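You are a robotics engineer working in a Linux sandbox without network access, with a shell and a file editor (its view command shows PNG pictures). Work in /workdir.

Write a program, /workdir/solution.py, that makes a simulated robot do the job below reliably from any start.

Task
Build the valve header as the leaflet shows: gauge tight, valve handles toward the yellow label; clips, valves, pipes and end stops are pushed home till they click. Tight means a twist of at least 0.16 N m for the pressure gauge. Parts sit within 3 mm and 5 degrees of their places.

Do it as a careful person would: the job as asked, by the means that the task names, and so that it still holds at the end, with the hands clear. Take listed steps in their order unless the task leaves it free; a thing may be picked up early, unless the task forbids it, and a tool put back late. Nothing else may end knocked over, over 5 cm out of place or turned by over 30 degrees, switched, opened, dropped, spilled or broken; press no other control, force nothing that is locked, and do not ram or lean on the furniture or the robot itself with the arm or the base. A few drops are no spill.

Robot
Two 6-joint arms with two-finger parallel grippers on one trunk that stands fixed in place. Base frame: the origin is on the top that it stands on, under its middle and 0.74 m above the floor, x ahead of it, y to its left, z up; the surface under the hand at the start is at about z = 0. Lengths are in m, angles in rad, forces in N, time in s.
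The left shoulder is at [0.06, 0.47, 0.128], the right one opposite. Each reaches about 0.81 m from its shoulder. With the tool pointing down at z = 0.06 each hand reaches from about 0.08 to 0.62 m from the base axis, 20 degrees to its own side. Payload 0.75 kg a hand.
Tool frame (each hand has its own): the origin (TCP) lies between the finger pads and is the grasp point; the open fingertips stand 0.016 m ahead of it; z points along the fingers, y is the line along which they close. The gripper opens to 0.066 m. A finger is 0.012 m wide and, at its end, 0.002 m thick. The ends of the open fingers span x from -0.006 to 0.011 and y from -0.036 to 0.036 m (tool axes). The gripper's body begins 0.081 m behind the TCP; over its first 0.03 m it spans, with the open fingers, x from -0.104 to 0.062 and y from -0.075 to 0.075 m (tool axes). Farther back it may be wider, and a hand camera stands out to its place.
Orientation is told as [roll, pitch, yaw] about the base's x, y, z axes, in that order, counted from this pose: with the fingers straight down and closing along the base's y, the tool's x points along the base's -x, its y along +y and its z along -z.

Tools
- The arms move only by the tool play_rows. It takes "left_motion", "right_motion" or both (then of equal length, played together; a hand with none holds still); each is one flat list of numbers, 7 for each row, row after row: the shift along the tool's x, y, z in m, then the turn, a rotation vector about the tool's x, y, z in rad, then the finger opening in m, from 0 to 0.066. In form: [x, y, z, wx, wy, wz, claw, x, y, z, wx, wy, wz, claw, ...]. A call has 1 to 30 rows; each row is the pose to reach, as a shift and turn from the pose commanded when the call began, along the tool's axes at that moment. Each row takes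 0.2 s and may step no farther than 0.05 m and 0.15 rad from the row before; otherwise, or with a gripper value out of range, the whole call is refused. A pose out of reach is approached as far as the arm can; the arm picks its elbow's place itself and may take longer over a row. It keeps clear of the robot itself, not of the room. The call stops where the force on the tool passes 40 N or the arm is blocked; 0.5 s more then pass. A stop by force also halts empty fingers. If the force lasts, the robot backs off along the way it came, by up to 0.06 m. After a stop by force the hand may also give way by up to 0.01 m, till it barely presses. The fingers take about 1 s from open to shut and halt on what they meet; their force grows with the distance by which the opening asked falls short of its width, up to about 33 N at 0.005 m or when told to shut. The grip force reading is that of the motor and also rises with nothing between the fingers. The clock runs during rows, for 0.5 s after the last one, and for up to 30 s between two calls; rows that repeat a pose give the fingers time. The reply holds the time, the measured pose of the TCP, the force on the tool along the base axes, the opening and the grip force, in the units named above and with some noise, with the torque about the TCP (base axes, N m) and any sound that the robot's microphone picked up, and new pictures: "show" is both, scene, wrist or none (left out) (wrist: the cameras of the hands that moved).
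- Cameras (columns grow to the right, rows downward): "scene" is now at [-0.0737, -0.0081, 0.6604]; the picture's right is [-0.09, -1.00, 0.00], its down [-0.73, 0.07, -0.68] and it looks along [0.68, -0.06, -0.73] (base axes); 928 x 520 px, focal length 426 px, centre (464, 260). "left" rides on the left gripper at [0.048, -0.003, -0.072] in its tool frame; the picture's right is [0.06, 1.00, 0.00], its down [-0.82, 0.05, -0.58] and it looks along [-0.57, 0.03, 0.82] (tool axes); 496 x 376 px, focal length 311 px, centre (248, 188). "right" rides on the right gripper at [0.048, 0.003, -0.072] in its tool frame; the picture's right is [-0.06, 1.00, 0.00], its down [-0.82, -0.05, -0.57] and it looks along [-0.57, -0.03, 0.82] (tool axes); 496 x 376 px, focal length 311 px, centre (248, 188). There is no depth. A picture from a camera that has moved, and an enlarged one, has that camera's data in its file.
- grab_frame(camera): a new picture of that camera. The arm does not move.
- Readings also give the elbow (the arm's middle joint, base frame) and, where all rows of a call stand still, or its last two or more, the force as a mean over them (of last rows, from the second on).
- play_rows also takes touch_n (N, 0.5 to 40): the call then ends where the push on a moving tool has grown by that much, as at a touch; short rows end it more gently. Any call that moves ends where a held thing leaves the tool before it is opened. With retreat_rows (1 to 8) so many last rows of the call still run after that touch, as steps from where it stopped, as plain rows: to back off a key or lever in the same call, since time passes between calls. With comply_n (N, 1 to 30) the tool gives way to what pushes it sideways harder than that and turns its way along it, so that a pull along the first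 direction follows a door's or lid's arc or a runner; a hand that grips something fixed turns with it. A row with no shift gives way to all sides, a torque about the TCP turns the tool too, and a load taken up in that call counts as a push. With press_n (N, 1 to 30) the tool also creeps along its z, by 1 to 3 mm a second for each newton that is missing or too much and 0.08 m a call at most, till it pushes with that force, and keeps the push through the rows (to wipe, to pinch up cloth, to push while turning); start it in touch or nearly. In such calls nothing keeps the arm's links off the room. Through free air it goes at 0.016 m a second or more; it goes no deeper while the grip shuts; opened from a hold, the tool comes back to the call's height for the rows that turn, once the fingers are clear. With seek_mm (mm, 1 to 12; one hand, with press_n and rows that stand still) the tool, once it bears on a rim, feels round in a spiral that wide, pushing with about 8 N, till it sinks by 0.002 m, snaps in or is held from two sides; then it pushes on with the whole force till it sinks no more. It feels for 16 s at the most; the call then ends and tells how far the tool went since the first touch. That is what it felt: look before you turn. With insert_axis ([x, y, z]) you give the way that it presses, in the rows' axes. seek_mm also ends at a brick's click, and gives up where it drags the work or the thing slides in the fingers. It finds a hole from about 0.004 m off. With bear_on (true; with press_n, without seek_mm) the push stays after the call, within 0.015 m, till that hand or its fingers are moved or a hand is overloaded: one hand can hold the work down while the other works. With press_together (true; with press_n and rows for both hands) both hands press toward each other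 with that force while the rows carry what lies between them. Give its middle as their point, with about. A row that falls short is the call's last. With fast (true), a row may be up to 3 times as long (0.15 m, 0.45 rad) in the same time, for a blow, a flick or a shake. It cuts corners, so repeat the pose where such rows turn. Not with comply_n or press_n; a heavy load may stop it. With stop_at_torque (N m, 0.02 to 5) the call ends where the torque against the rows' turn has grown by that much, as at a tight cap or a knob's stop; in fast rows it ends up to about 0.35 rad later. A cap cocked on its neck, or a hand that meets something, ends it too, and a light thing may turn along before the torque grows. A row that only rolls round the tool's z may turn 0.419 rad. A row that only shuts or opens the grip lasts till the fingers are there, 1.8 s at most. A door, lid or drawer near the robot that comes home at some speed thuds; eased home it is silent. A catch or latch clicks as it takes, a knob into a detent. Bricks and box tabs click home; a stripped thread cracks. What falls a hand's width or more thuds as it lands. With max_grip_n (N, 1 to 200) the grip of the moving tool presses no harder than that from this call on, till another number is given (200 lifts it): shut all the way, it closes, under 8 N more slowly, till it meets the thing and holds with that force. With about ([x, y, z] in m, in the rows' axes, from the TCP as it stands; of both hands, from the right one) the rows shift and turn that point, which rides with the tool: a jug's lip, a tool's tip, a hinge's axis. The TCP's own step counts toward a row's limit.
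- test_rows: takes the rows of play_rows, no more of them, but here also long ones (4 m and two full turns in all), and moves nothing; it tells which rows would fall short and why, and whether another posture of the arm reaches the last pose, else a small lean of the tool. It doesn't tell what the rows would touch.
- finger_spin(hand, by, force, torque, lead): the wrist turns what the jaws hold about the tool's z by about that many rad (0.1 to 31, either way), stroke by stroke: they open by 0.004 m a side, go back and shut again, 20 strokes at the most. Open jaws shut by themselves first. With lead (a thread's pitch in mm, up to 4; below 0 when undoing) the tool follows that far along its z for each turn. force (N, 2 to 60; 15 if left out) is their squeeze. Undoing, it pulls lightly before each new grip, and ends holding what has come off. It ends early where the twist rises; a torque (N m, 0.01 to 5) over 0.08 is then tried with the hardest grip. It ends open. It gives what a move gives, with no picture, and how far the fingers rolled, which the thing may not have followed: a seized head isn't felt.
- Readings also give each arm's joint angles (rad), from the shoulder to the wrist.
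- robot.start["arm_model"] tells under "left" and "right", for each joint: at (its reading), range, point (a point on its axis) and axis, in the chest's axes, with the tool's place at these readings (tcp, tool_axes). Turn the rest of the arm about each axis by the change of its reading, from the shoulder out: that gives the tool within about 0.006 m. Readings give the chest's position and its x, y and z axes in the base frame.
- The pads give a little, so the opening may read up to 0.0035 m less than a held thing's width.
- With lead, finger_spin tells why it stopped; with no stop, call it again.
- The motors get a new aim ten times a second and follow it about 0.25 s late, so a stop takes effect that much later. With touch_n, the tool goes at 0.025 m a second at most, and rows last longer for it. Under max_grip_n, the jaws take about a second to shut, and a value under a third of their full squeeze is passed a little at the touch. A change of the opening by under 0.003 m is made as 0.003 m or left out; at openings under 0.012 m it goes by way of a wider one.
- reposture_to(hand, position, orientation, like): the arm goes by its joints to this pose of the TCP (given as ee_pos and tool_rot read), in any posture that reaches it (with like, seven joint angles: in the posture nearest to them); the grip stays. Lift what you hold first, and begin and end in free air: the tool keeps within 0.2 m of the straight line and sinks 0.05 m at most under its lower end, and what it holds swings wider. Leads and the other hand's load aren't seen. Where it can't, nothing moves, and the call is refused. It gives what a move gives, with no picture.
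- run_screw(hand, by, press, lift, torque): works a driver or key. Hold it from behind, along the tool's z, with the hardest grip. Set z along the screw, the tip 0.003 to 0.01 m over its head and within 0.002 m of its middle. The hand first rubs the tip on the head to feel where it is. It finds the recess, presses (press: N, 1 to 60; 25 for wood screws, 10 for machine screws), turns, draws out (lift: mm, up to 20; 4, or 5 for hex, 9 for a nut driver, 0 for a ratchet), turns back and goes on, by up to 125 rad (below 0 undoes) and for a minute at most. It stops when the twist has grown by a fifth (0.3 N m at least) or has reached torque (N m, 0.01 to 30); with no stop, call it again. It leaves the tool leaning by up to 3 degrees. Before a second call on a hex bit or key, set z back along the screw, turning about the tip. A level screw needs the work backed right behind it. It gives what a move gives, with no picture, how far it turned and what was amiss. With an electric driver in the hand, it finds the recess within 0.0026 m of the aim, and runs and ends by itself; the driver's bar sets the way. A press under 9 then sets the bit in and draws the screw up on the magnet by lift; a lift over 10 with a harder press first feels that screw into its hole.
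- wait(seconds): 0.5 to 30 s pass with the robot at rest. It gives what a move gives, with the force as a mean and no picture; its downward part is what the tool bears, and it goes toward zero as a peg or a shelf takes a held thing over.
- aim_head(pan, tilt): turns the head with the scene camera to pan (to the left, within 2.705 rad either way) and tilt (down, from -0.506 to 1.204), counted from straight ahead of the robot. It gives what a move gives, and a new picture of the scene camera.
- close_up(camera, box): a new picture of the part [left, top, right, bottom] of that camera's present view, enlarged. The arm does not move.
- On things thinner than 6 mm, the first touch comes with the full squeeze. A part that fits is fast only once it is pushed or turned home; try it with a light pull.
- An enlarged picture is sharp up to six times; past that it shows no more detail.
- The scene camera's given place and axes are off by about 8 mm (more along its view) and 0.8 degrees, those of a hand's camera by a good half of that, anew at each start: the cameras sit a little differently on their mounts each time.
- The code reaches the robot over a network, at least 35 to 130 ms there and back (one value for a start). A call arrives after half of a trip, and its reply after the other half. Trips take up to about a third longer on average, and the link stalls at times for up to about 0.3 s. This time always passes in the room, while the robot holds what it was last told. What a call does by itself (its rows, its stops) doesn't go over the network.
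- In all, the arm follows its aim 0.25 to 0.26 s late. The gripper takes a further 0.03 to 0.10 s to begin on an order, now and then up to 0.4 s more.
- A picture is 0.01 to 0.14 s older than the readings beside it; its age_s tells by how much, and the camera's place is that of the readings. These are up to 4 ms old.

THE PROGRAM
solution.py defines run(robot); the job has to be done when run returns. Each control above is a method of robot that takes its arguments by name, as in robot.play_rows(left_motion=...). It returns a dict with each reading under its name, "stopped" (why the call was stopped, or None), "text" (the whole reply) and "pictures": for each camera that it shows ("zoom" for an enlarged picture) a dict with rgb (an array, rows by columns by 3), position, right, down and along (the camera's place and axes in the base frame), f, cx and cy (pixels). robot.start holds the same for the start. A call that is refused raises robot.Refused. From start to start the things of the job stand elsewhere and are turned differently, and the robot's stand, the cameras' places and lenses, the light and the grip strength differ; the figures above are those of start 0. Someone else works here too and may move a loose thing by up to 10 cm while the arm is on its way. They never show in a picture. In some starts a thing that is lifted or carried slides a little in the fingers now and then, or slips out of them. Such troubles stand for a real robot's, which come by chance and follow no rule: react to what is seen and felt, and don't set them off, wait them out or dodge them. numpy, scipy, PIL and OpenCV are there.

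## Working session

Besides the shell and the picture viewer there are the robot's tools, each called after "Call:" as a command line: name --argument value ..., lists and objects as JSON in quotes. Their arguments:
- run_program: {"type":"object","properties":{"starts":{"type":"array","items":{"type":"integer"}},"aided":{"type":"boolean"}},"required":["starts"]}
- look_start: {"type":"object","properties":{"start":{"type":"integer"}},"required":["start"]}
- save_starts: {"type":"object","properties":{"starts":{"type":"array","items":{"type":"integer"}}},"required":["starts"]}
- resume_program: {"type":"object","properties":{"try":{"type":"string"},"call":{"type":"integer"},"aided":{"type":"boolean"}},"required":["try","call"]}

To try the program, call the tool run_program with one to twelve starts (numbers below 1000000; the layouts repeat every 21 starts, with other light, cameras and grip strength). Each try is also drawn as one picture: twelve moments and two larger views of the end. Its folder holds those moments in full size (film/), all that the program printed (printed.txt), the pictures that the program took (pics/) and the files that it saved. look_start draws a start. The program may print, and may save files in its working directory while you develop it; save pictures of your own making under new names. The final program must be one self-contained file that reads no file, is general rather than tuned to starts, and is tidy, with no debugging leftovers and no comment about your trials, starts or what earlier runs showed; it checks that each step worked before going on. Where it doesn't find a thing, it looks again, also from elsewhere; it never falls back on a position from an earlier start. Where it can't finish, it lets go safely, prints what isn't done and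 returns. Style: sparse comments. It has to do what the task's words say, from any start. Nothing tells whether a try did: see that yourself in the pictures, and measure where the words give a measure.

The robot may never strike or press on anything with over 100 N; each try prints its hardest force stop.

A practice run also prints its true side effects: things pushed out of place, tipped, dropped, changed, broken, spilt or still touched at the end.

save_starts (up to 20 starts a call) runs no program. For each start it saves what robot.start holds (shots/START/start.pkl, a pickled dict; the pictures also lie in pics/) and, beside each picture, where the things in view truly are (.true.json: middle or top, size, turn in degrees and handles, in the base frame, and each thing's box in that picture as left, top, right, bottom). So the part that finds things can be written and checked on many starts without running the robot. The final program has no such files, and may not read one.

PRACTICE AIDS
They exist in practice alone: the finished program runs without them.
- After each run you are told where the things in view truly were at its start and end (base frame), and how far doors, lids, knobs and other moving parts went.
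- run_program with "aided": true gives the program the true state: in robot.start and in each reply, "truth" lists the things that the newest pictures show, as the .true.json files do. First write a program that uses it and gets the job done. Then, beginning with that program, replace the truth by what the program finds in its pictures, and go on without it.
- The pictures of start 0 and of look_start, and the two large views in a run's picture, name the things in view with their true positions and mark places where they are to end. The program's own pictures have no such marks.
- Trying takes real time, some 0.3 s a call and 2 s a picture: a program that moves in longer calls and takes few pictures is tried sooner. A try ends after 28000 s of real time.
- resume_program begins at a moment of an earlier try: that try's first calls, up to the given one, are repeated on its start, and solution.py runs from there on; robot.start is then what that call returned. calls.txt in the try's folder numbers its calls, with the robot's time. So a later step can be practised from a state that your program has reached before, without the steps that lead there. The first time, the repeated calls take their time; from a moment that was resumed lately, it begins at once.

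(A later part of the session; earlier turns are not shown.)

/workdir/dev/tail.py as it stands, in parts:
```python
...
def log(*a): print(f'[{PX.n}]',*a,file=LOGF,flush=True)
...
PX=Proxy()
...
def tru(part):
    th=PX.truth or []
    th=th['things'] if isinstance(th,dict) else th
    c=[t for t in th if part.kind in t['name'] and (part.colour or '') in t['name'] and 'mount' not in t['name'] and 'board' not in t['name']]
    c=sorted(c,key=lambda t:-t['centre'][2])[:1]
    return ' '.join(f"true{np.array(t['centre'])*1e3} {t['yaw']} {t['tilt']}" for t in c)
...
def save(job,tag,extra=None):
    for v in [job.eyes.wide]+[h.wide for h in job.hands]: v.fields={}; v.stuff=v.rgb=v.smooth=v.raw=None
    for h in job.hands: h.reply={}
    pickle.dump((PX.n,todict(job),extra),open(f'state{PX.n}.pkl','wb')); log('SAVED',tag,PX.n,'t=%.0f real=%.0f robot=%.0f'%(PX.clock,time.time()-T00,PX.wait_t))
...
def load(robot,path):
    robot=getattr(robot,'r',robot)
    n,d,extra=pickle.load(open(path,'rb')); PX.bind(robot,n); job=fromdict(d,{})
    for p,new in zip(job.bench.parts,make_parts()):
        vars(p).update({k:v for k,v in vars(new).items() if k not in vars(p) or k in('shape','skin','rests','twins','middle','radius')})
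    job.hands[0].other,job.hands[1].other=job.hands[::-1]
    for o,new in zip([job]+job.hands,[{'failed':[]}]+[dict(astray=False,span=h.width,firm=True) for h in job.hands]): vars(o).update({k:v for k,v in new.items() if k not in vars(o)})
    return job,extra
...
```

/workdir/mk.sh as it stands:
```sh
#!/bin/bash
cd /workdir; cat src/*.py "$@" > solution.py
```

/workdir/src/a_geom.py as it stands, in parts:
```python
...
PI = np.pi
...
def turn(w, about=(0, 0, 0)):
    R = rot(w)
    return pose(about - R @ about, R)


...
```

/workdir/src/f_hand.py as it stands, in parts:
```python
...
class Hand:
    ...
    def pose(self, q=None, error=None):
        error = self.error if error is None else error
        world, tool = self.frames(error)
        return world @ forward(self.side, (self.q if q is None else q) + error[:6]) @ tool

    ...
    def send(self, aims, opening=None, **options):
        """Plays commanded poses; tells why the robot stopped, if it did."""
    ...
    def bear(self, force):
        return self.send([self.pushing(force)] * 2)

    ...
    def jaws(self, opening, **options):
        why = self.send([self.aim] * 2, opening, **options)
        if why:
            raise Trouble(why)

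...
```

```bash
cd /workdir && cat dev/tail.py dev/x.py dev/S dev/util.py dev/layout.py dev/sub.py dev/mont.py; ls runs | tail -20; ls runs/031_start0 | head -30
```

```text
# ======== DEV
import pickle, time, os, traceback, json
np.set_printoptions(precision=1,suppress=True,linewidth=200)
LOGF=open('log.txt','w'); T00=time.time()
def log(*a): print(f'[{PX.n}]',*a,file=LOGF,flush=True)
class Proxy:
    n=0; truth=None; clock=0
    def bind(s,r,n0): s.r=r; s.start=r.start; s.Refused=r.Refused; s.n=n0; s.n0=n0; s.wait_t=0
    def __getattr__(s,k):
        if k.startswith('__') or k=='r': raise AttributeError(k)
        def call(**kw):
            t=time.time(); rep=getattr(s.r,k)(**kw); s.n+=1; s.wait_t+=time.time()-t
            s.clock=rep.get('clock',s.clock)
            if rep.get('truth'): s.truth=rep['truth']
            odd=[l for l in rep['text'].splitlines() if l.strip() and not l.startswith(('left_','right_','clock','chest','head pan','left joints','right joints','truth','stopped','stops so far')) and 'pics/' not in l and k not in ('close_up','grab_frame')]
            if odd or rep['stopped']: log('   !',k,(rep['stopped'] or '')[:110],odd)
            return rep
        return call
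    def __reduce__(s): return (getpx,())
def getpx(): return PX
PX=Proxy()
def draw(view,items,others=None):
    im=np.ascontiguousarray((view.rgb[...,::-1]*255).astype(np.uint8))
    for i,sh in enumerate(items):
        e=Edges(view,sh,others,2000)
        for u,b in zip(e.uv,e.border): cv2.circle(im,tuple((u*8).astype(int)),6,[(0,255,0),(255,0,255)][i%2] if b else (0,160,255),-1,cv2.LINE_AA,3)
    return im
def tru(part):
    th=PX.truth or []
    th=th['things'] if isinstance(th,dict) else th
    c=[t for t in th if part.kind in t['name'] and (part.colour or '') in t['name'] and 'mount' not in t['name'] and 'board' not in t['name']]
    c=sorted(c,key=lambda t:-t['centre'][2])[:1]
    return ' '.join(f"true{np.array(t['centre'])*1e3} {t['yaw']} {t['tilt']}" for t in c)
def wrap(cls,name,after=None,before=None):
    f=getattr(cls,name)
    def g(*a,**k):
        b=before(*a,**k) if before else None
        r=f(*a,**k)
        if after: after(r,b,*a,**k)
        return r
    setattr(cls,name,g)
def D(A,B): v,w=gap(A,B); return f'{v}{w/DEG}'
LAST=[]
wrap(Fit,'__init__',lambda r,b,s,*a,**k:(LAST.append(s),LAST.__delitem__(slice(0,-8))))
def snap(tag,fit):
    for i,v in enumerate(fit.views): cv2.imwrite(f'o{PX.n:04d}_{tag}{i}.jpg',draw(v,[fit.shape.at(fit.T)],fit.others))
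wrap(Eyes,'locate',lambda r,b,s,h,*a,**k:(log('  locate',h.name,'%.2f n%d'%(LAST[-1].score,LAST[-1].count),D(b,h.pose())),snap('loc',LAST[-1])),lambda s,h,*a,**k:h.pose())
wrap(Eyes,'calibrate',lambda r,b,s,h,*a:log('lens',h.name,D(lens(h.side),h.lens),h.error[:6]/DEG,h.error[6:9]))
def _spot(r,b,s,view,part,hidden,T=None,*a):
    if T is not None:
        log('  spot',part.name,'%.2f'%r[0],r[1] is not None and D(T,r[1]))
        if r[1] is not None: cv2.imwrite(f'o{PX.n:04d}_spot.jpg',draw(view,[part.shape.at(r[1])],hidden))
wrap(Eyes,'spot',_spot)
wrap(Eyes,'check_grip',lambda r,b,s,h,*a:(log('  grip %.2f w%.1f'%(r,h.width),D(inv(b),inv(h.grip)),tru(h.held)),snap('grip',LAST[-1])),lambda s,h,*a:h.grip)
wrap(Eyes,'held_pose',lambda r,b,s,h,spot,*a:(log('  held %.2f'%r[1],'off',r[0][:3,3]-spot,'tilt',r[0][:2,2]/DEG,'yaw %.1f'%(np.arctan2(r[0][1,0],r[0][0,0])/DEG),'dgrip',D(inv(b),inv(h.grip)),tru(h.held)),log('     fits',[round(f.score,2) for f in LAST[-4:]],[(f.S@f.x)[:3] for f in LAST[-3:]]),snap('heldA',LAST[-4]),snap('heldB',LAST[-1])),lambda s,h,*a:h.grip)
wrap(Planner,'pick',lambda r,b,s:log('plan',s.part.name,r[0].name,'w',r[2],'firm',r[3],'cost %.1f'%s.total,'z',(s.part.T@r[1])[:3,2]*10,'at',s.part.centre(),'%.0fs'%(time.time()-b)),lambda s:time.time())
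wrap(Planner,'put',lambda r,b,s,h,f:log(' put',r[2],r[0][:3,3],'z',(r[0]@r[1]@h.grip)[:3,2]*10,'%.0fs'%(time.time()-b)),lambda *a:time.time())
wrap(Hand,'slide',lambda r,b,s,T,*a,**k:log('    slide',D(T,s.pose()),'F',s.force,'load %.1f'%s.load))
wrap(Hand,'jaws',lambda r,b,s,o,**k:log('    jaws',o,'-> %.1f'%s.width,s.reply[s.name+'_finger_force']))
SERVO=open('servo.pkl','wb')
wrap(Hand,'follow',lambda r,b,s,path,*a,**k:(pickle.dump(dict(side=s.side,q0=b[0],c0=b[1],path=np.array(path),cmd=inverse(s.side,s.aim)[0],q=s.q,load=s.load,trim=b[2],force=s.force,held=s.held and s.held.name),SERVO),SERVO.flush()),lambda s,*a,**k:(s.q,inverse(s.side,s.aim)[0],s.trim.copy()))
wrap(Hand,'bear',lambda r,b,s,f:log('    bear',f,D(b,s.pose()),'F',s.force,s.heard),lambda s,f:s.pose())
wrap(Hand,'seek',lambda r,b,s,*a:log('    seek',D(b[0],s.pose()),'F',s.force,'%.0fs'%(PX.clock-b[1])),lambda s,*a:(s.pose(),PX.clock))
wrap(Eyes,'ends',lambda r,b,s,v,p,*a:p.kind=='valve' and log('  ends',p.name,'%.2f %.2f lead %.2f'%(LAST[-2].score,LAST[-1].score,p.lead),r[:3,2]*10))
def _bench(r,b,s):
    log('mount',s.bench.mount[:3,3],'clutter',[c.c[0] for c in s.bench.clutter])
    for p in s.bench.parts: log(' ',p.name,p.T is not None and (p.centre(),p.T[:3,2]*10))
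    cv2.imwrite('o0000_bench.jpg',draw(s.wide,[s.bench.shape()]))
wrap(Eyes,'find_bench',_bench)
def save(job,tag,extra=None):
    for v in [job.eyes.wide]+[h.wide for h in job.hands]: v.fields={}; v.stuff=v.rgb=v.smooth=v.raw=None
    for h in job.hands: h.reply={}
    pickle.dump((PX.n,todict(job),extra),open(f'state{PX.n}.pkl','wb')); log('SAVED',tag,PX.n,'t=%.0f real=%.0f robot=%.0f'%(PX.clock,time.time()-T00,PX.wait_t))
CL={c.__name__:c for c in (Job,Eyes,Hand,Bench,Part,Shape,View,Grips)}
def todict(o,memo=None):
    memo={} if memo is None else memo
    if id(o) in memo: return memo[id(o)]
    if o is PX: return '<robot>'
    if type(o).__name__ in CL:
        d=memo[id(o)]={'__cls':type(o).__name__}
        d.update({k:todict(v,memo) for k,v in vars(o).items() if k not in ('grips','marks')}); return d
    if isinstance(o,list): l=memo[id(o)]=[]; l+=[todict(v,memo) for v in o]; return l
    return o
def fromdict(o,memo):
    if id(o) in memo: return memo[id(o)]
    if isinstance(o,str) and o=='<robot>': return PX
    if isinstance(o,dict) and '__cls' in o:
        x=memo[id(o)]=object.__new__(CL[o['__cls']]); x.marks=None
        vars(x).update({k:fromdict(v,memo) for k,v in o.items() if k!='__cls'}); return x
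    if isinstance(o,list): l=memo[id(o)]=[]; l+=[fromdict(v,memo) for v in o]; return l
    return o
def load(robot,path):
    robot=getattr(robot,'r',robot)
    n,d,extra=pickle.load(open(path,'rb')); PX.bind(robot,n); job=fromdict(d,{})
    for p,new in zip(job.bench.parts,make_parts()):
        vars(p).update({k:v for k,v in vars(new).items() if k not in vars(p) or k in('shape','skin','rests','twins','middle','radius')})
    job.hands[0].other,job.hands[1].other=job.hands[::-1]
    for o,new in zip([job]+job.hands,[{'failed':[]}]+[dict(astray=False,span=h.width,firm=True) for h in job.hands]): vars(o).update({k:v for k,v in new.items() if k not in vars(o)})
    return job,extra
RESUME=False
class Done(BaseException): pass
def print(*a,**k):
    if k: return __import__('builtins').print(*a,**k)
    log('PRINT',*a); FAULTS.append(a)
    if len(FAULTS)>MAXF: raise Done
FAULTS=[]; MAXF=8
def run(robot):
    PX.bind(robot,0)
    try: main(PX)
    except Done: log('DONE')
    except Exception: s=traceback.format_exc(); log(s); print(s[-200:],flush=True)
    log('END t=%.0f real=%.0f robot=%.0f'%(PX.clock,time.time()-T00,PX.wait_t))
def main(robot):
    job,_=load(robot,'/workdir/runs/031_start0/state179.pkl'); robot=PX
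    g=job.bench['gauge']; h=job.hands[0]
    job.eyes.inspect(g,shifted(g.T,4.5*Z)); g.T=job.goals(g)[0]@pose(4.5*Z,frame(Z,g.T[:3,0]))
    Gs=[pose(np.array([.8,0,50])+7*Z,frame(-Z,s*Y)) for s in (1,-1)]
    G=min(Gs,key=lambda G:h.side*h.solve(g.T@G)[0][5]); log([h.solve(g.T@G)[0] for G in Gs])
    job.grasp(h,g,G,22.5); log(h.pose()[:3,3],h.q)
    for stroke in range(5):
        h.bear(2)
        for i in range(6):
            why=h.send([h.aim@turn(Z*PI/6)],stop_at_torque=.25,show='scene')
            log('q5 %.2f'%h.q[5],'z %.1f'%h.pose()[2,3],'tq',np.round(h.torque,2).tolist(),'F',h.force,tru(g))
            if why: break
        if why: break
        h.bear(0); h.jaws(66); h.send([h.aim@turn(-Z*PI)]); h.jaws(0)
    save(job,'turned')
    for i in range(6):
        h.send([h.aim@turn(Z*.02)],show='scene')
        log('q5 %.3f'%h.q[5],'z %.1f'%h.pose()[2,3],'tq',np.round(h.torque,2).tolist(),'F',h.force,tru(g))
#!/bin/bash
for d in /workdir/runs/$1*/; do echo "== $(basename $d)"; grep -E '^\[[0-9]+\] (plan| put|PRINT|SAVED|END|DONE|   !|    seek|NOTE)|Error|Trouble' $d/log.txt | grep -v "heard: snap\|went since" | cut -c1-${W:-130} | tail -${2:-60}; done
import sys,glob,json,pickle,time
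sys.path.insert(0,'/workdir/dev')
for f in sorted(glob.glob('/workdir/src/*.py')): exec(compile(open(f).read(),f,'exec'))
from mont import mont
np.set_printoptions(precision=2,suppress=True,linewidth=170)
def loadpic(f):
    d=json.load(open(f[:-4]+'.json')); d['rgb']=cv2.imread(f)[...,::-1].copy(); return d
def draw(view,items,others=None,k=1,gamma=1):
    im=cv2.resize(np.ascontiguousarray((255*(view.raw[...,::-1]/255.)**gamma).astype(np.uint8)),None,fx=k,fy=k,interpolation=cv2.INTER_CUBIC)
    for i,sh in enumerate(items):
        e=Edges(view,sh,others,2000)
        for u,b in zip(e.uv,e.border): cv2.circle(im,tuple(((u+.5)*k*8-4).astype(int)),7,[(0,255,0),(255,0,255),(255,255,0)][i%3] if b else (0,160,255),-1,cv2.LINE_AA,3)
    return im
NAME={-1:'left',1:'right'}
def readT(r,s): return pose(np.array(r[NAME[s]+'_ee_pos'])*1e3,Rotation.from_euler('xyz',r[NAME[s]+'_tool_rot']).as_matrix()@DOWN)
def readq(r,s): return np.delete(np.array(r[NAME[s]+'_joint angles']),2)
def truth(s): return {(t['name'],i):t for i,t in enumerate(json.load(open(f'/workdir/shots/{s}/pics/000_scene.true.json'))['things'])}
exec(open("/workdir/dev/util.py").read())
class FakeRobot:
    def __init__(s,st): s.start=pickle.load(open(f'/workdir/shots/{st}/start.pkl','rb'))
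def alltruth(st):
    out={}
    for k in (st,st+21):
        if k<40:
            for c in ('scene','left','right'):
                for t in json.load(open(f'/workdir/shots/{k}/pics/000_{c}.true.json'))['things']:
                    out[t['name'],round(t['centre'][0],2) if 'clip' in t['name'] else 0,round(t['centre'][1],1) if 'clip' in t['name'] else 0]=t
    return list(out.values())
def bench_of(st):
    b=Bench(); tr=alltruth(st); get=lambda n:[t for t in tr if n in t['name']]
    C=lambda t:np.array(t['centre'])*1e3
    my=C(get('header mount')[0])[1]; M=b.board=b.mount=pose([425,my,14]); t=get('leaflet')[0]
    b.clutter=[TRAY.at(M@pose([-125,445,-14])),LEAFLET.at(pose(C(t)*[1,1,0],rot(Z*(t['yaw']-90)*DEG)))]
    clips=get('clip')
    for p in b.parts:
        t=clips.pop() if p.kind=='clip' and clips else ([x for x in get(p.kind) if (p.colour or '') in x['name'] and (p.kind!='header' or 'brass' in x['name'])]+[None])[0]
        if t is None or (p.kind=='clip' and 'clip' not in t['name']): print('missing',st,p.name); continue
        yaw,tilt=t['yaw']*DEG,t['tilt']*DEG; R=rot(Z*yaw)
        if p.kind=='header': R=rot(Z*(yaw-PI/2)); mid=[0,-9,8.5]
        elif p.kind=='clip': R=rot(Z*(yaw+PI/2)); mid=[0,0,9.5]
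        elif p.kind=='pipe': mid=[0,0,42.5]
        elif p.kind=='stop': R=R@rot(X*tilt); mid=[0,0,11]
        elif p.kind=='gauge': mid=[0,0,35]; R=frame(heading(yaw-PI/2),-Z) if t['tilt']>45 else rot(Z*(yaw-PI/2))
        else:
            mid=[6.6,0,31]; R=rot(Z*(yaw-PI/2))
            if t['tilt']>45:
                a=heading(yaw+PI/2); a=a*np.sin(tilt)+Z*abs(np.cos(tilt))*np.sign(a[0]); R=frame(a,heading(yaw)-.29*Z)
        p.T=pose(C(t)-R@mid,R)
        if p.kind!='pipe': p.T=b.settled(p,p.T,-Z)
    return b
def goals_of(b,p):
    H=b.mount@pose([0,0,41]); extra=[]
    if p.kind=='header': return [H],[H@FLIP]
    if p.kind=='clip': return [b.mount@pose([0,y,43]) for y in (-SADDLE_Y,SADDLE_Y) if not any(c.home and abs(c.T[1,3]-b.mount[1,3]-y)<9 for c in b.parts if c.kind=='clip')],[]
    if p.kind=='gauge': return [H@pose([0,STUD_Y,20],rot(Z*a*DEG)) for a in range(0,360,15)],[]
    return [H@pose([0,SPIGOT_Y[p.colour],{'valve':16,'pipe':62,'stop':133}[p.kind]])],[]
ORDER=['header','first clip','second clip','gauge','blue valve','white valve','red valve','red pipe','white pipe','blue pipe','red stop','white stop','blue stop']
if __name__=='__main__':
  for st in map(int,sys.argv[1:]):
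    b=bench_of(st); hands=[Hand(FakeRobot(st),s) for s in (LEFT,RIGHT)]; line=f'{st} my{b.mount[1,3]:.0f}'; t0=time.time()
    for h in hands: h.q=h.solve(pose([350,-540*h.side,270],DOWN))[0]
    for n in ORDER:
        p=b[n]; gs,ex=goals_of(b,p); line+=' |'+(n[0]+n.split()[-1][0] if ' ' in n else n[:2])
        try:
            if p.T is None: raise Trouble('?')
            for k in range(5):
                pl=Planner(b,hands,p,gs,ex); h,G,w,firm=pl.pick()
                if k==0: line+=f' {pl.total:.0f}:'
                h.q=route(h,h.solve(p.T@G@pose(-BACK*Z))[0],b.shape(),w+SPARE)[-1]
                h.grip,h.width,h.held=G,w,p; h.q=h.solve(shifted(p.T@G,Z*lift_of(p)))[0]
                T,done=pl.put(h,firm); line+=f'{h.name[0]}{w:.0f}'+('' if done else '>')
                route(h,h.solve(shifted(T@G,Z*lift_of(p)))[0],b.shape(p),w)
                p.T=T; h.held=None; h.q=h.solve(T@G@pose(-BACK*Z))[0]
                if done: break
        except Trouble as e: line+=' FAIL('+str(e)[:9]+')'; h.held=None
        p.T=gs[0] if p.kind!='clip' or not done else p.T; p.home=True
    print(line,f'{time.time()-t0:.0f}s',flush=True)
def sub(f,a,b,n=1):
    f=f if '/' in f else __import__('glob').glob('/workdir/src/'+f+'_*.py')[0]
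    s=open(f).read(); assert a in s,(f,a); open(f,'w').write(s.replace(a,b) if n==0 else s.replace(a,b,n))
import sys, cv2, numpy as np
FIT=__name__=='__main__'
def mont(files,out,cols,scale=1.0,crop=None,labels=None):
    import os; ims=[]; files=[f for f in files if not isinstance(f,str) or os.path.exists(f)]
    for i,f in enumerate(files):
        im=cv2.imread(f) if isinstance(f,str) else f.copy()
        if crop: im=im[crop[1]:crop[3],crop[0]:crop[2]]
        im=cv2.resize(im,None,fx=scale,fy=scale,interpolation=cv2.INTER_AREA if scale<1 else cv2.INTER_CUBIC)
        if scale>0 and im.shape[1]>scale*620: im=cv2.resize(im,None,fx=scale*600/im.shape[1],fy=scale*600/im.shape[1],interpolation=cv2.INTER_AREA) if isinstance(f,str) and FIT else im
        t=labels[i] if labels else (f[-22:] if isinstance(f,str) else str(i))
        cv2.putText(im,t,(3,14),0,0.45,(0,0,0),3); cv2.putText(im,t,(3,14),0,0.45,(0,255,255),1)
        ims.append(im)
    h=max(i.shape[0] for i in ims); w=max(i.shape[1] for i in ims)
    rows=(len(ims)+cols-1)//cols
    M=np.zeros((rows*h,cols*w,3),np.uint8)
    for k,im in enumerate(ims):
        M[k//cols*h:k//cols*h+im.shape[0],k%cols*w:k%cols*w+im.shape[1]]=im
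    cv2.imwrite(out,M)
if __name__=='__main__':
    mont(sys.argv[4:],sys.argv[1],int(sys.argv[2]),float(sys.argv[3]))
019_start2
020_start2
021_start2
022_start2
023_start2
024_start2
025_start2
026_start2
027_start2
028_start2
029_start2
030_start0
030_start1
030_start7
030_start9
031_start0
031_start1
031_start7
031_start9
032_start0
calls.txt
film
film.png
log.txt
o0000_bench.jpg
o0022_loc0.jpg
o0029_loc0.jpg
o0033_loc0.jpg
o0034_spot.jpg
o0036_loc0.jpg
o0037_spot.jpg
o0042_grip0.jpg
o0044_grip0.jpg
o0045_loc0.jpg
o0048_heldA0.jpg
o0048_heldB0.jpg
o0051_heldA0.jpg
o0051_heldB0.jpg
o0062_loc0.jpg
o0063_spot.jpg
o0065_loc0.jpg
o0066_spot.jpg
o0071_grip0.jpg
o0073_grip0.jpg
o0074_loc0.jpg
o0077_heldA0.jpg
o0077_heldB0.jpg
o0092_loc0.jpg
o0093_spot.jpg
o0095_loc0.jpg
```

View /workdir/start0/pics/000_scene.png

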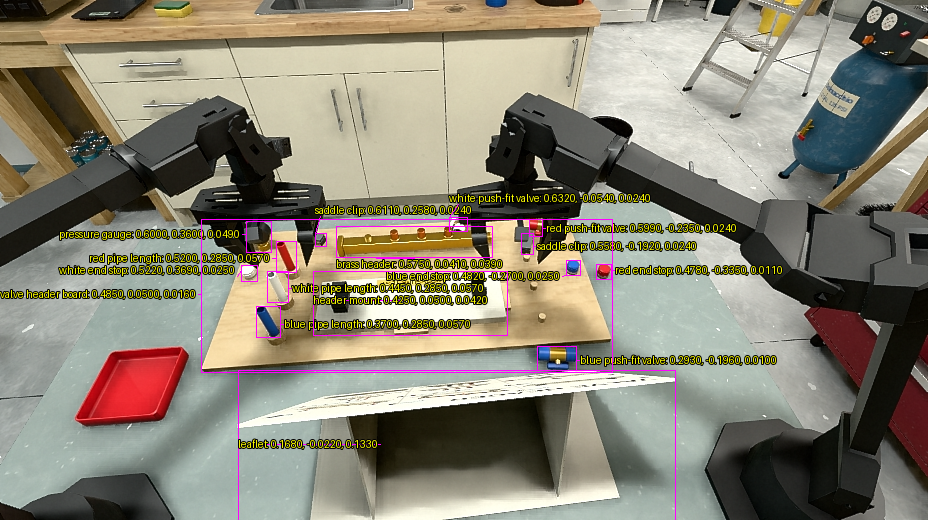

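```bash
cd /workdir && cut -c1-170 runs/032_start0/log.txt | tail -32; cat runs/032_start0/printed.txt | tail -30; ls runs/032_start0 | head -20; tail -3 runs/032_start0/calls.txt | cut -c1-200
```

```text
[217] q5 -1.84 z 130.7 tq [0.1, 0.27, 0.19] F [ 3.2 -3.1  8.9] true[425. 136. 109.] -147.0 0
[218]     bear 0 [-0.1  0.1  0.1][-0.   0.  -0.2] F [ 6.5 -5.5  3.3] 
[219]     jaws 66 -> 65.8 0.2
[221]     jaws 0 -> 21.0 33.0
[222]     bear 2 [-0.  -0.1 -0.1][ 0. -0. -0.] F [-2.4  2.6  4.9] 
[223] q5 0.79 z 131.4 tq [-0.12, -0.07, 0.14] F [-7.3  5.5  4.4] true[425. 136. 108.] -177.0 0
[224] q5 0.27 z 131.2 tq [0.08, 0.26, 0.15] F [ 1.9 -1.   9. ] true[424. 136. 108.] 153.0 0
[225] q5 -0.25 z 131.0 tq [0.2, 0.34, 0.16] F [ 0.7 -1.2  8.5] true[424. 136. 108.] 124.0 0
[226] q5 -0.78 z 130.9 tq [0.3, 0.23, 0.16] F [1.6 0.1 9.1] true[424. 136. 108.] 93.0 0
[227] q5 -1.30 z 130.8 tq [0.0, 0.01, 0.16] F [-0.1  1.   7.1] true[424. 136. 108.] 63.0 0
[228] q5 -1.83 z 130.7 tq [0.08, -0.15, 0.14] F [-2.9  4.3  3. ] true[424. 136. 108.] 33.0 0
[229]     bear 0 [-0.  -0.   0.1][-0.   0.1 -0.1] F [ 4.3 -3.3  2.4] 
[230]     jaws 66 -> 65.8 0.0
[232]     jaws 0 -> 21.0 33.1
[233]     bear 2 [-0.   0.  -0.2][-0.  0. -0.] F [ 1.9 -0.8  7.3] 
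[234] q5 0.80 z 130.5 tq [-0.05, 0.01, 0.16] F [-2.4  2.7  5.3] true[424. 136. 108.] 4.0 0
[235] q5 0.27 z 130.3 tq [-0.11, -0.04, 0.13] F [-1.7  1.6  5.1] true[424. 136. 108.] -26.0 0
[236] q5 -0.25 z 130.2 tq [0.18, 0.36, 0.12] F [ 5.1 -4.6 10.6] true[424. 136. 108.] -56.0 0
[237] q5 -0.77 z 130.2 tq [0.19, 0.32, 0.14] F [ 1.3 -1.9  8.4] true[424. 136. 107.] -86.0 0
[238] q5 -1.29 z 130.1 tq [0.22, 0.22, 0.18] F [ 0.3 -0.3  7. ] true[424. 136. 107.] -116.0 0
[239] q5 -1.82 z 130.0 tq [0.19, 0.24, 0.15] F [ 0.1 -0.5  6.1] true[424. 136. 107.] -146.0 0
[240]     bear 0 [ 0.  -0.   0.1][-0.   0.  -0.1] F [0.5 0.  0.8] 
[241]     jaws 66 -> 66.1 0.1
[243]     jaws 0 -> 21.0 33.2
[243] SAVED turned 243 t=412 real=447 robot=182
[244] q5 1.310 z 130.7 tq [0.2, 0.16, 0.18] F [ 3.9 -2.7  1.5] true[425. 136. 107.] -147.0 0
[245] q5 1.297 z 130.7 tq [-0.1, 0.09, 0.15] F [ 0.3  0.7 -0.7] true[425. 136. 107.] -148.0 0
[246] q5 1.272 z 130.7 tq [-0.16, 0.12, 0.17] F [ 0.7 -0.9 -0.3] true[425. 136. 107.] -149.0 0
[247] q5 1.253 z 130.7 tq [0.26, 0.14, 0.13] F [ 6.  -5.9  3.6] true[425. 136. 107.] -150.0 0
[248] q5 1.232 z 130.7 tq [-0.16, -0.03, 0.18] F [-6.2  4.5 -0.1] true[425. 136. 107.] -151.0 0
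[249] q5 1.212 z 130.7 tq [0.23, 0.12, 0.14] F [ 3.3 -4.   1.3] true[425. 136. 107.] -153.0 0
[249] END t=417 real=459 robot=194
calls.txt
film
film.png
log.txt
o0182_loc0.jpg
o0183_spot.jpg
o0185_loc0.jpg
o0186_spot.jpg
pics
printed.txt
servo.pkl
solution.py
state243.pkl
247 414.9 s play_rows
248 415.7 s play_rows
249 416.6 s play_rows
```

```bash
cd /workdir && cat > dev/x.py <<'E'
def main(robot):
    job,_=load(robot,'/workdir/runs/032_start0/state243.pkl'); robot=PX
    g=job.bench['gauge']; h=job.hands[0]
    for stroke in range(6):
        h.bear(2)
        for i in range(12):
            why=h.send([h.aim@turn(Z*PI/12)],stop_at_torque=.25,show='scene' if i%3==2 else 'none')
            log('q5 %.2f'%h.q[5],'z %.1f'%h.pose()[2,3],'tq',np.round(h.torque,2).tolist(),'F',h.force,tru(g) if i%3==2 else '')
            if why or h.torque[2]>.3: break
        if why or h.torque[2]>.3: break
        h.bear(0); h.jaws(66); h.send([h.aim@turn(-Z*PI)]); h.jaws(0)
    save(job,'turned')
    for i in range(12):
        h.send([h.aim@turn(Z*.03)],show='scene')
        log('q5 %.3f'%h.q[5],'z %.1f'%h.pose()[2,3],'tq',np.round(h.torque,2).tolist(),'F',h.force,tru(g),h.heard)
        if h.torque[2]>.6: break
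E
./mk.sh dev/tail.py dev/x.py
```

```text
(no output)
```

Call:
resume_program --try "032_start0" --call 243 --aided true

```text
start 0: the program ran to its end; ended at 428 s after 17 calls; force stops 0; side effects: manifold gauge is still touched; picture: runs/033_start0/film.png
truly, at the start (base frame, m): brass header middle [0.575, 0.041, 0.039], turned 90.0 degrees; saddle clip middle [0.558, -0.192, 0.024], turned -107.0 degrees; saddle clip middle [0.611, 0.258, 0.024], turned -19.0 degrees; pressure gauge middle [0.6, 0.36, 0.049], turned 90.0 degrees; red push-fit valve middle [0.599, -0.235, 0.024], turned 164.0 degrees; white push-fit valve middle [0.632, -0.054, 0.024], turned 69.0 degrees; blue push-fit valve middle [0.293, -0.196, 0.01], turned 173.0 degrees; red pipe length middle [0.52, 0.285, 0.057], turned 90.0 degrees; white pipe length middle [0.445, 0.285, 0.057], turned 90.0 degrees; blue pipe length middle [0.37, 0.285, 0.057], turned 90.0 degrees; red end stop middle [0.478, -0.335, 0.011], turned 102.0 degrees; white end stop middle [0.522, 0.369, 0.025], turned 15.0 degrees; blue end stop middle [0.482, -0.27, 0.025], turned -21.0 degrees; leaflet middle [0.168, -0.022, 0.133], turned 92.0 degrees; header mount middle [0.425, 0.05, 0.042], turned 90.0 degrees; valve header board middle [0.485, 0.05, 0.016], turned 90.0 degrees
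truly, at the end (base frame, m): brass header middle [0.424, 0.041, 0.066], turned 90.0 degrees; saddle clip middle [0.423, -0.075, 0.068], turned -90.0 degrees; saddle clip middle [0.425, 0.175, 0.068], turned -91.0 degrees; pressure gauge middle [0.424, 0.136, 0.107], turned 30.0 degrees; red push-fit valve middle [0.599, -0.235, 0.024], turned 164.0 degrees; white push-fit valve middle [0.632, -0.054, 0.024], turned 68.0 degrees; blue push-fit valve middle [0.293, -0.196, 0.01], turned 173.0 degrees; red pipe length middle [0.52, 0.285, 0.057], turned 90.0 degrees; white pipe length middle [0.445, 0.285, 0.057], turned 90.0 degrees; blue pipe length middle [0.37, 0.285, 0.057], turned 90.0 degrees; red end stop middle [0.478, -0.335, 0.011], turned 102.0 degrees; white end stop middle [0.522, 0.369, 0.025], turned 15.0 degrees; blue end stop middle [0.482, -0.27, 0.025], turned -22.0 degrees; header mount middle [0.424, 0.05, 0.042], turned 90.0 degrees; valve header board middle [0.485, 0.05, 0.016], turned 90.0 degrees; leaflet middle [0.168, -0.022, 0.133], turned 92.0 degrees
```

```bash
cd /workdir && cut -c1-190 runs/033_start0/log.txt | tail -32; cat runs/033_start0/printed.txt | tail
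```

```text
[244]     bear 2 [-0.  -0.1  0. ][ 0. -0.  0.] F [ 1.3 -0.8  7.2] 
[245] q5 1.08 z 130.6 tq [-0.1, 0.25, 0.15] F [ 5.4 -3.7 10.7] 
[246] q5 0.81 z 130.5 tq [-0.09, 0.31, 0.15] F [ 6.  -4.1 11.1] 
[247] q5 0.55 z 130.5 tq [-0.07, 0.37, 0.18] F [ 4.3 -4.4 10.6] true[425. 136. 107.] 169.0 0
[248] q5 0.29 z 130.4 tq [-0.1, 0.34, 0.12] F [ 2.1 -1.   8.5] 
[249] q5 0.02 z 130.4 tq [-0.06, 0.41, 0.16] F [ 4.8 -4.5 10.5] 
[250] q5 -0.24 z 130.2 tq [-0.04, 0.29, 0.14] F [ 3.2 -2.8  7.8] true[425. 136. 107.] 125.0 0
[251] q5 -0.50 z 130.2 tq [-0.05, 0.32, 0.19] F [ 3.8 -3.7  8.7] 
[252] q5 -0.76 z 130.1 tq [0.05, 0.3, 0.14] F [ 4.1 -4.   9. ] 
[253] q5 -1.02 z 130.1 tq [-0.02, 0.09, 0.13] F [-1.9  1.5  4.4] true[424. 136. 107.] 80.0 0
[254] q5 -1.28 z 130.0 tq [0.13, 0.35, 0.17] F [ 5.6 -4.2  9.8] 
[255] q5 -1.54 z 129.9 tq [0.08, 0.08, 0.26] F [ 1.2 -1.5  7.3] 
[256] q5 -1.80 z 130.0 tq [0.09, 0.07, 0.43] F [ 1.1 -2.1  7.2] true[424. 136. 107.] 35.0 0
[256] SAVED turned 256 t=425 real=191 robot=31
[257] q5 -1.831 z 130.0 tq [0.11, 0.09, 0.42] F [ 0.8 -2.3  7.1] true[424. 136. 107.] 33.0 0 
[258] q5 -1.864 z 130.0 tq [0.13, 0.14, 0.42] F [ 2.4 -2.2  8.1] true[424. 136. 107.] 31.0 0 
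[259] q5 -1.892 z 130.0 tq [0.05, 0.02, 0.44] F [-3.5  1.   5.8] true[424. 136. 107.] 30.0 0 
[260] q5 -1.914 z 130.0 tq [-0.03, -0.1, 0.75] F [-3.7  2.6  2.9] true[424. 136. 107.] 30.0 0 
[260] END t=428 real=203 robot=43
```

```bash
cd /workdir && ls -t view | head -70 | tr '\n' ' '; ls pics | head -30 | tr '\n' ' '; ls runs | head -30 | tr '\n' ' '; cat shots/0/pics/000_scene.true.json | head -c 2500
```

```text
a.png b.png 002_start1 004_start0 005_start0 006_start1 006_start10 006_start11 006_start2 006_start21 006_start3 006_start4 006_start5 006_start6 006_start7 006_start8 006_start9 007_start0 008_start0 009_start0 010_start0 010_start21 011_start0 012_start13 012_start14 012_start15 012_start16 013_start0 013_start2 014_start2 015_start2 016_start2 {"time_s": 0.0, "things": [{"name": "brass header", "centre": [0.575, 0.041, 0.039], "size": [0.318, 0.032, 0.049], "yaw": 90.0, "tilt": 0, "foot_top_z": [0.014, 0.063], "box": [336, 226, 492, 257]}, {"name": "saddle clip", "centre": [0.558, -0.192, 0.024], "size": [0.02, 0.046, 0.019], "yaw": -107.0, "tilt": 0, "foot_top_z": [0.014, 0.033], "box": [521, 233, 533, 254]}, {"name": "saddle clip", "centre": [0.611, 0.258, 0.024], "size": [0.02, 0.046, 0.019], "yaw": -19.0, "tilt": 0, "foot_top_z": [0.014, 0.033], "box": [315, 233, 326, 246]}, {"name": "pressure gauge", "centre": [0.6, 0.36, 0.049], "size": [0.05, 0.023, 0.07], "yaw": 90.0, "tilt": 0, "foot_top_z": [0.014, 0.084], "box": [246, 221, 271, 252]}, {"name": "red push-fit valve", "centre": [0.599, -0.235, 0.024], "size": [0.024, 0.038, 0.062], "yaw": 164.0, "tilt": 90, "foot_top_z": [0.007, 0.04], "box": [529, 219, 542, 236]}, {"name": "white push-fit valve", "centre": [0.632, -0.054, 0.024], "size": [0.024, 0.038, 0.062], "yaw": 69.0, "tilt": 90, "foot_top_z":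 [0.007, 0.04], "box": [449, 217, 467, 231]}, {"name": "blue push-fit valve", "centre": [0.293, -0.196, 0.01], "size": [0.024, 0.038, 0.062], "yaw": 173.0, "tilt": 90, "foot_top_z": [-0.007, 0.026], "box": [537, 346, 576, 370]}, {"name": "red pipe length", "centre": [0.52, 0.285, 0.057], "size": [0.016, 0.016, 0.085], "yaw": 90.0, "tilt": 0, "foot_top_z": [0.014, 0.099], "box": [276, 241, 296, 272]}, {"name": "white pipe length", "centre": [0.445, 0.285, 0.057], "size": [0.016, 0.016, 0.085], "yaw": 90.0, "tilt": 0, "foot_top_z": [0.014, 0.099], "box": [267, 271, 288, 302]}, {"name": "blue pipe length", "centre": [0.37, 0.285, 0.057], "size": [0.016, 0.016, 0.085], "yaw": 90.0, "tilt": 0, "foot_top_z": [0.014, 0.099], "box": [256, 306, 280, 337]}, {"name": "red end stop", "centre": [0.478, -0.335, 0.011], "size": [0.024, 0.024, 0.022], "yaw": 102.0, "tilt": 0, "foot_top_z": [0.0, 0.022], "box": [596, 264, 611, 279]}, {"name": "white end stop", "centre": [0.522, 0.369, 0.025], "size": [0.024, 0.024, 0.022], "yaw": 15.0, "tilt": 0, "foot_top_z": [0.014, 0.036], "box": [241, 265, 257, 281]}, {"name": "blue end stop", "centre": [0.482, -0.27, 0.025], "size": [0.024, 0.024, 0.022], "yaw": -21.0, "tilt": 0, "foot_top_z": [0.014, 0.036], "box": [566, 260, 580, 275]}, {"name": "leaflet", "centre": [0.168, -0.022, 0.133], "size": [0.42, 0.193, 0.265], "yaw": 92.0, "tilt": 0, "foot_top_z": [0.0, 0.265], "box": [238, 370, 675, 520]}, {"name": "header mou
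```

```bash
cd /workdir && ls runs; ls runs/002_start1/pics runs/004_start0/pics runs/005_start0/pics runs/007_start0/pics | grep -v json | tr '\n' ' '; for d in 002_start1 004_start0 005_start0 007_start0; do echo $d; head -c 900 runs/$d/solution.py; done
```

```text
002_start1
004_start0
005_start0
006_start1
006_start10
006_start11
006_start2
006_start21
006_start3
006_start4
006_start5
006_start6
006_start7
006_start8
006_start9
007_start0
008_start0
009_start0
010_start0
010_start21
011_start0
012_start13
012_start14
012_start15
012_start16
013_start0
013_start2
014_start2
015_start2
016_start2
017_start2
018_start2
019_start2
020_start2
021_start2
022_start2
023_start2
024_start2
025_start2
026_start2
027_start2
028_start2
029_start2
030_start0
030_start1
030_start7
030_start9
031_start0
031_start1
031_start7
031_start9
032_start0
033_start0
runs/002_start1/pics: 000_left.png 000_right.png 000_scene.png  runs/004_start0/pics: 000_left.png 000_right.png 000_scene.png 004_left.png 004_scene.png 005_zoom.png 006_zoom.png 007_zoom.png 008_zoom.png 009_zoom.png 011_scene.png 012_zoom.png 013_zoom.png 014_zoom.png 015_zoom.png 016_zoom.png 017_zoom.png 018_zoom.png  runs/005_start0/pics: 000_left.png 000_right.png 000_scene.png 004_left.png 004_scene.png 006_zoom.png 007_zoom.png 008_zoom.png 009_zoom.png 010_zoom.png  runs/007_start0/pics: 000_left.png 000_right.png 000_scene.png 004_left.png 005_zoom.png 006_zoom.png 007_zoom.png 008_zoom.png 009_zoom.png 015_left.png 016_zoom.png 023_left.png 024_zoom.png 030_left.png 031_zoom.png 038_right.png 039_zoom.png 046_right.png 047_zoom.png 053_right.png 054_zoom.png 060_right.png 061_zoom.png 064_scene.png 002_start1
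004_start0
import numpy as np, cv2, pickle
from scipy.spatial.transform import Rotation as Rot
R0=np.diag([-1.,1,-1])
def rot_of(rpy): return Rot.from_euler('xyz',rpy).as_matrix()@R0
def rpy_of(R): return Rot.from_matrix(R@R0).as_euler('xyz')
def Rz(a): return Rot.from_rotvec([0,0,a]).as_matrix()
def Ry(a): return Rot.from_rotvec([0,a,0]).as_matrix()
def Rx(a): return Rot.from_rotvec([a,0,0]).as_matrix()
class B:
    def __init__(s,robot):
        s.r=robot; s.last=robot.start; s.claw={'left':.066,'right':.066}
    def pose(s,h): return np.array(s.last[h+'_ee_pos']),rot_of(s.last[h+'_tool_rot'])
    def go(s,h,p,R=None,claw=None,step=.04,**kw):
        p0,Ra=s.pose(h)
        if R is None: R=Ra
        if claw is not None: s.claw[h]=claw
        d=Ra.T@(np.array(p)-p0); w=Rot.from_matrix(Ra.T@R).as_rotvec()
        n=int(max(1,np.ceil(np.linalg.norm(d)/step),np.ceil(np.linalg.norm(w)/.14)))
       005_start0
import numpy as np, cv2, pickle
from scipy.spatial.transform import Rotation as Rot
R0=np.diag([-1.,1,-1])
def rot_of(rpy): return Rot.from_euler('xyz',rpy).as_matrix()@R0
def rpy_of(R): return Rot.from_matrix(R@R0).as_euler('xyz')
def Rz(a): return Rot.from_rotvec([0,0,a]).as_matrix()
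def Ry(a): return Rot.from_rotvec([0,a,0]).as_matrix()
def Rx(a): return Rot.from_rotvec([a,0,0]).as_matrix()
class B:
    def __init__(s,robot):
        s.r=robot; s.last=robot.start; s.claw={'left':.066,'right':.066}
    def pose(s,h): return np.array(s.last[h+'_ee_pos']),rot_of(s.last[h+'_tool_rot'])
    def go(s,h,p,R=None,claw=None,step=.04,**kw):
        p0,Ra=s.pose(h)
        if R is None: R=Ra
        if claw is not None: s.claw[h]=claw
        d=Ra.T@(np.array(p)-p0); w=Rot.from_matrix(Ra.T@R).as_rotvec()
        n=int(max(1,np.ceil(np.linalg.norm(d)/step),np.ceil(np.linalg.norm(w)/.14)))
       007_start0
import numpy as np, cv2, pickle
from scipy.spatial.transform import Rotation as Rot
R0=np.diag([-1.,1,-1])
def rot_of(rpy): return Rot.from_euler('xyz',rpy).as_matrix()@R0
def rpy_of(R): return Rot.from_matrix(R@R0).as_euler('xyz')
def Rz(a): return Rot.from_rotvec([0,0,a]).as_matrix()
def Ry(a): return Rot.from_rotvec([0,a,0]).as_matrix()
def Rx(a): return Rot.from_rotvec([a,0,0]).as_matrix()
class B:
    def __init__(s,robot):
        s.r=robot; s.last=robot.start; s.claw={'left':.066,'right':.066}
    def pose(s,h): return np.array(s.last[h+'_ee_pos']),rot_of(s.last[h+'_tool_rot'])
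    def go(s,h,p,R=None,claw=None,step=.04,**kw):
        p0,Ra=s.pose(h)
        if R is None: R=Ra
        if claw is not None: s.claw[h]=claw
        d=Ra.T@(np.array(p)-p0); w=Rot.from_matrix(Ra.T@R).as_rotvec()
        n=int(max(1,np.ceil(np.linalg.norm(d)/step),np.ceil(np.linalg.norm(w)/.14)))
       head: cannot open 'runs/002_start1/solution.py' for reading: No such file or directory
```

```bash
cd /workdir && python3 dev/mont.py view/a.png 3 1 runs/004_start0/pics/004_left.png runs/004_start0/pics/00[56789]_zoom.png runs/005_start0/pics/004_left.png runs/005_start0/pics/00[67]_zoom.png
```

```text
(no output)
```

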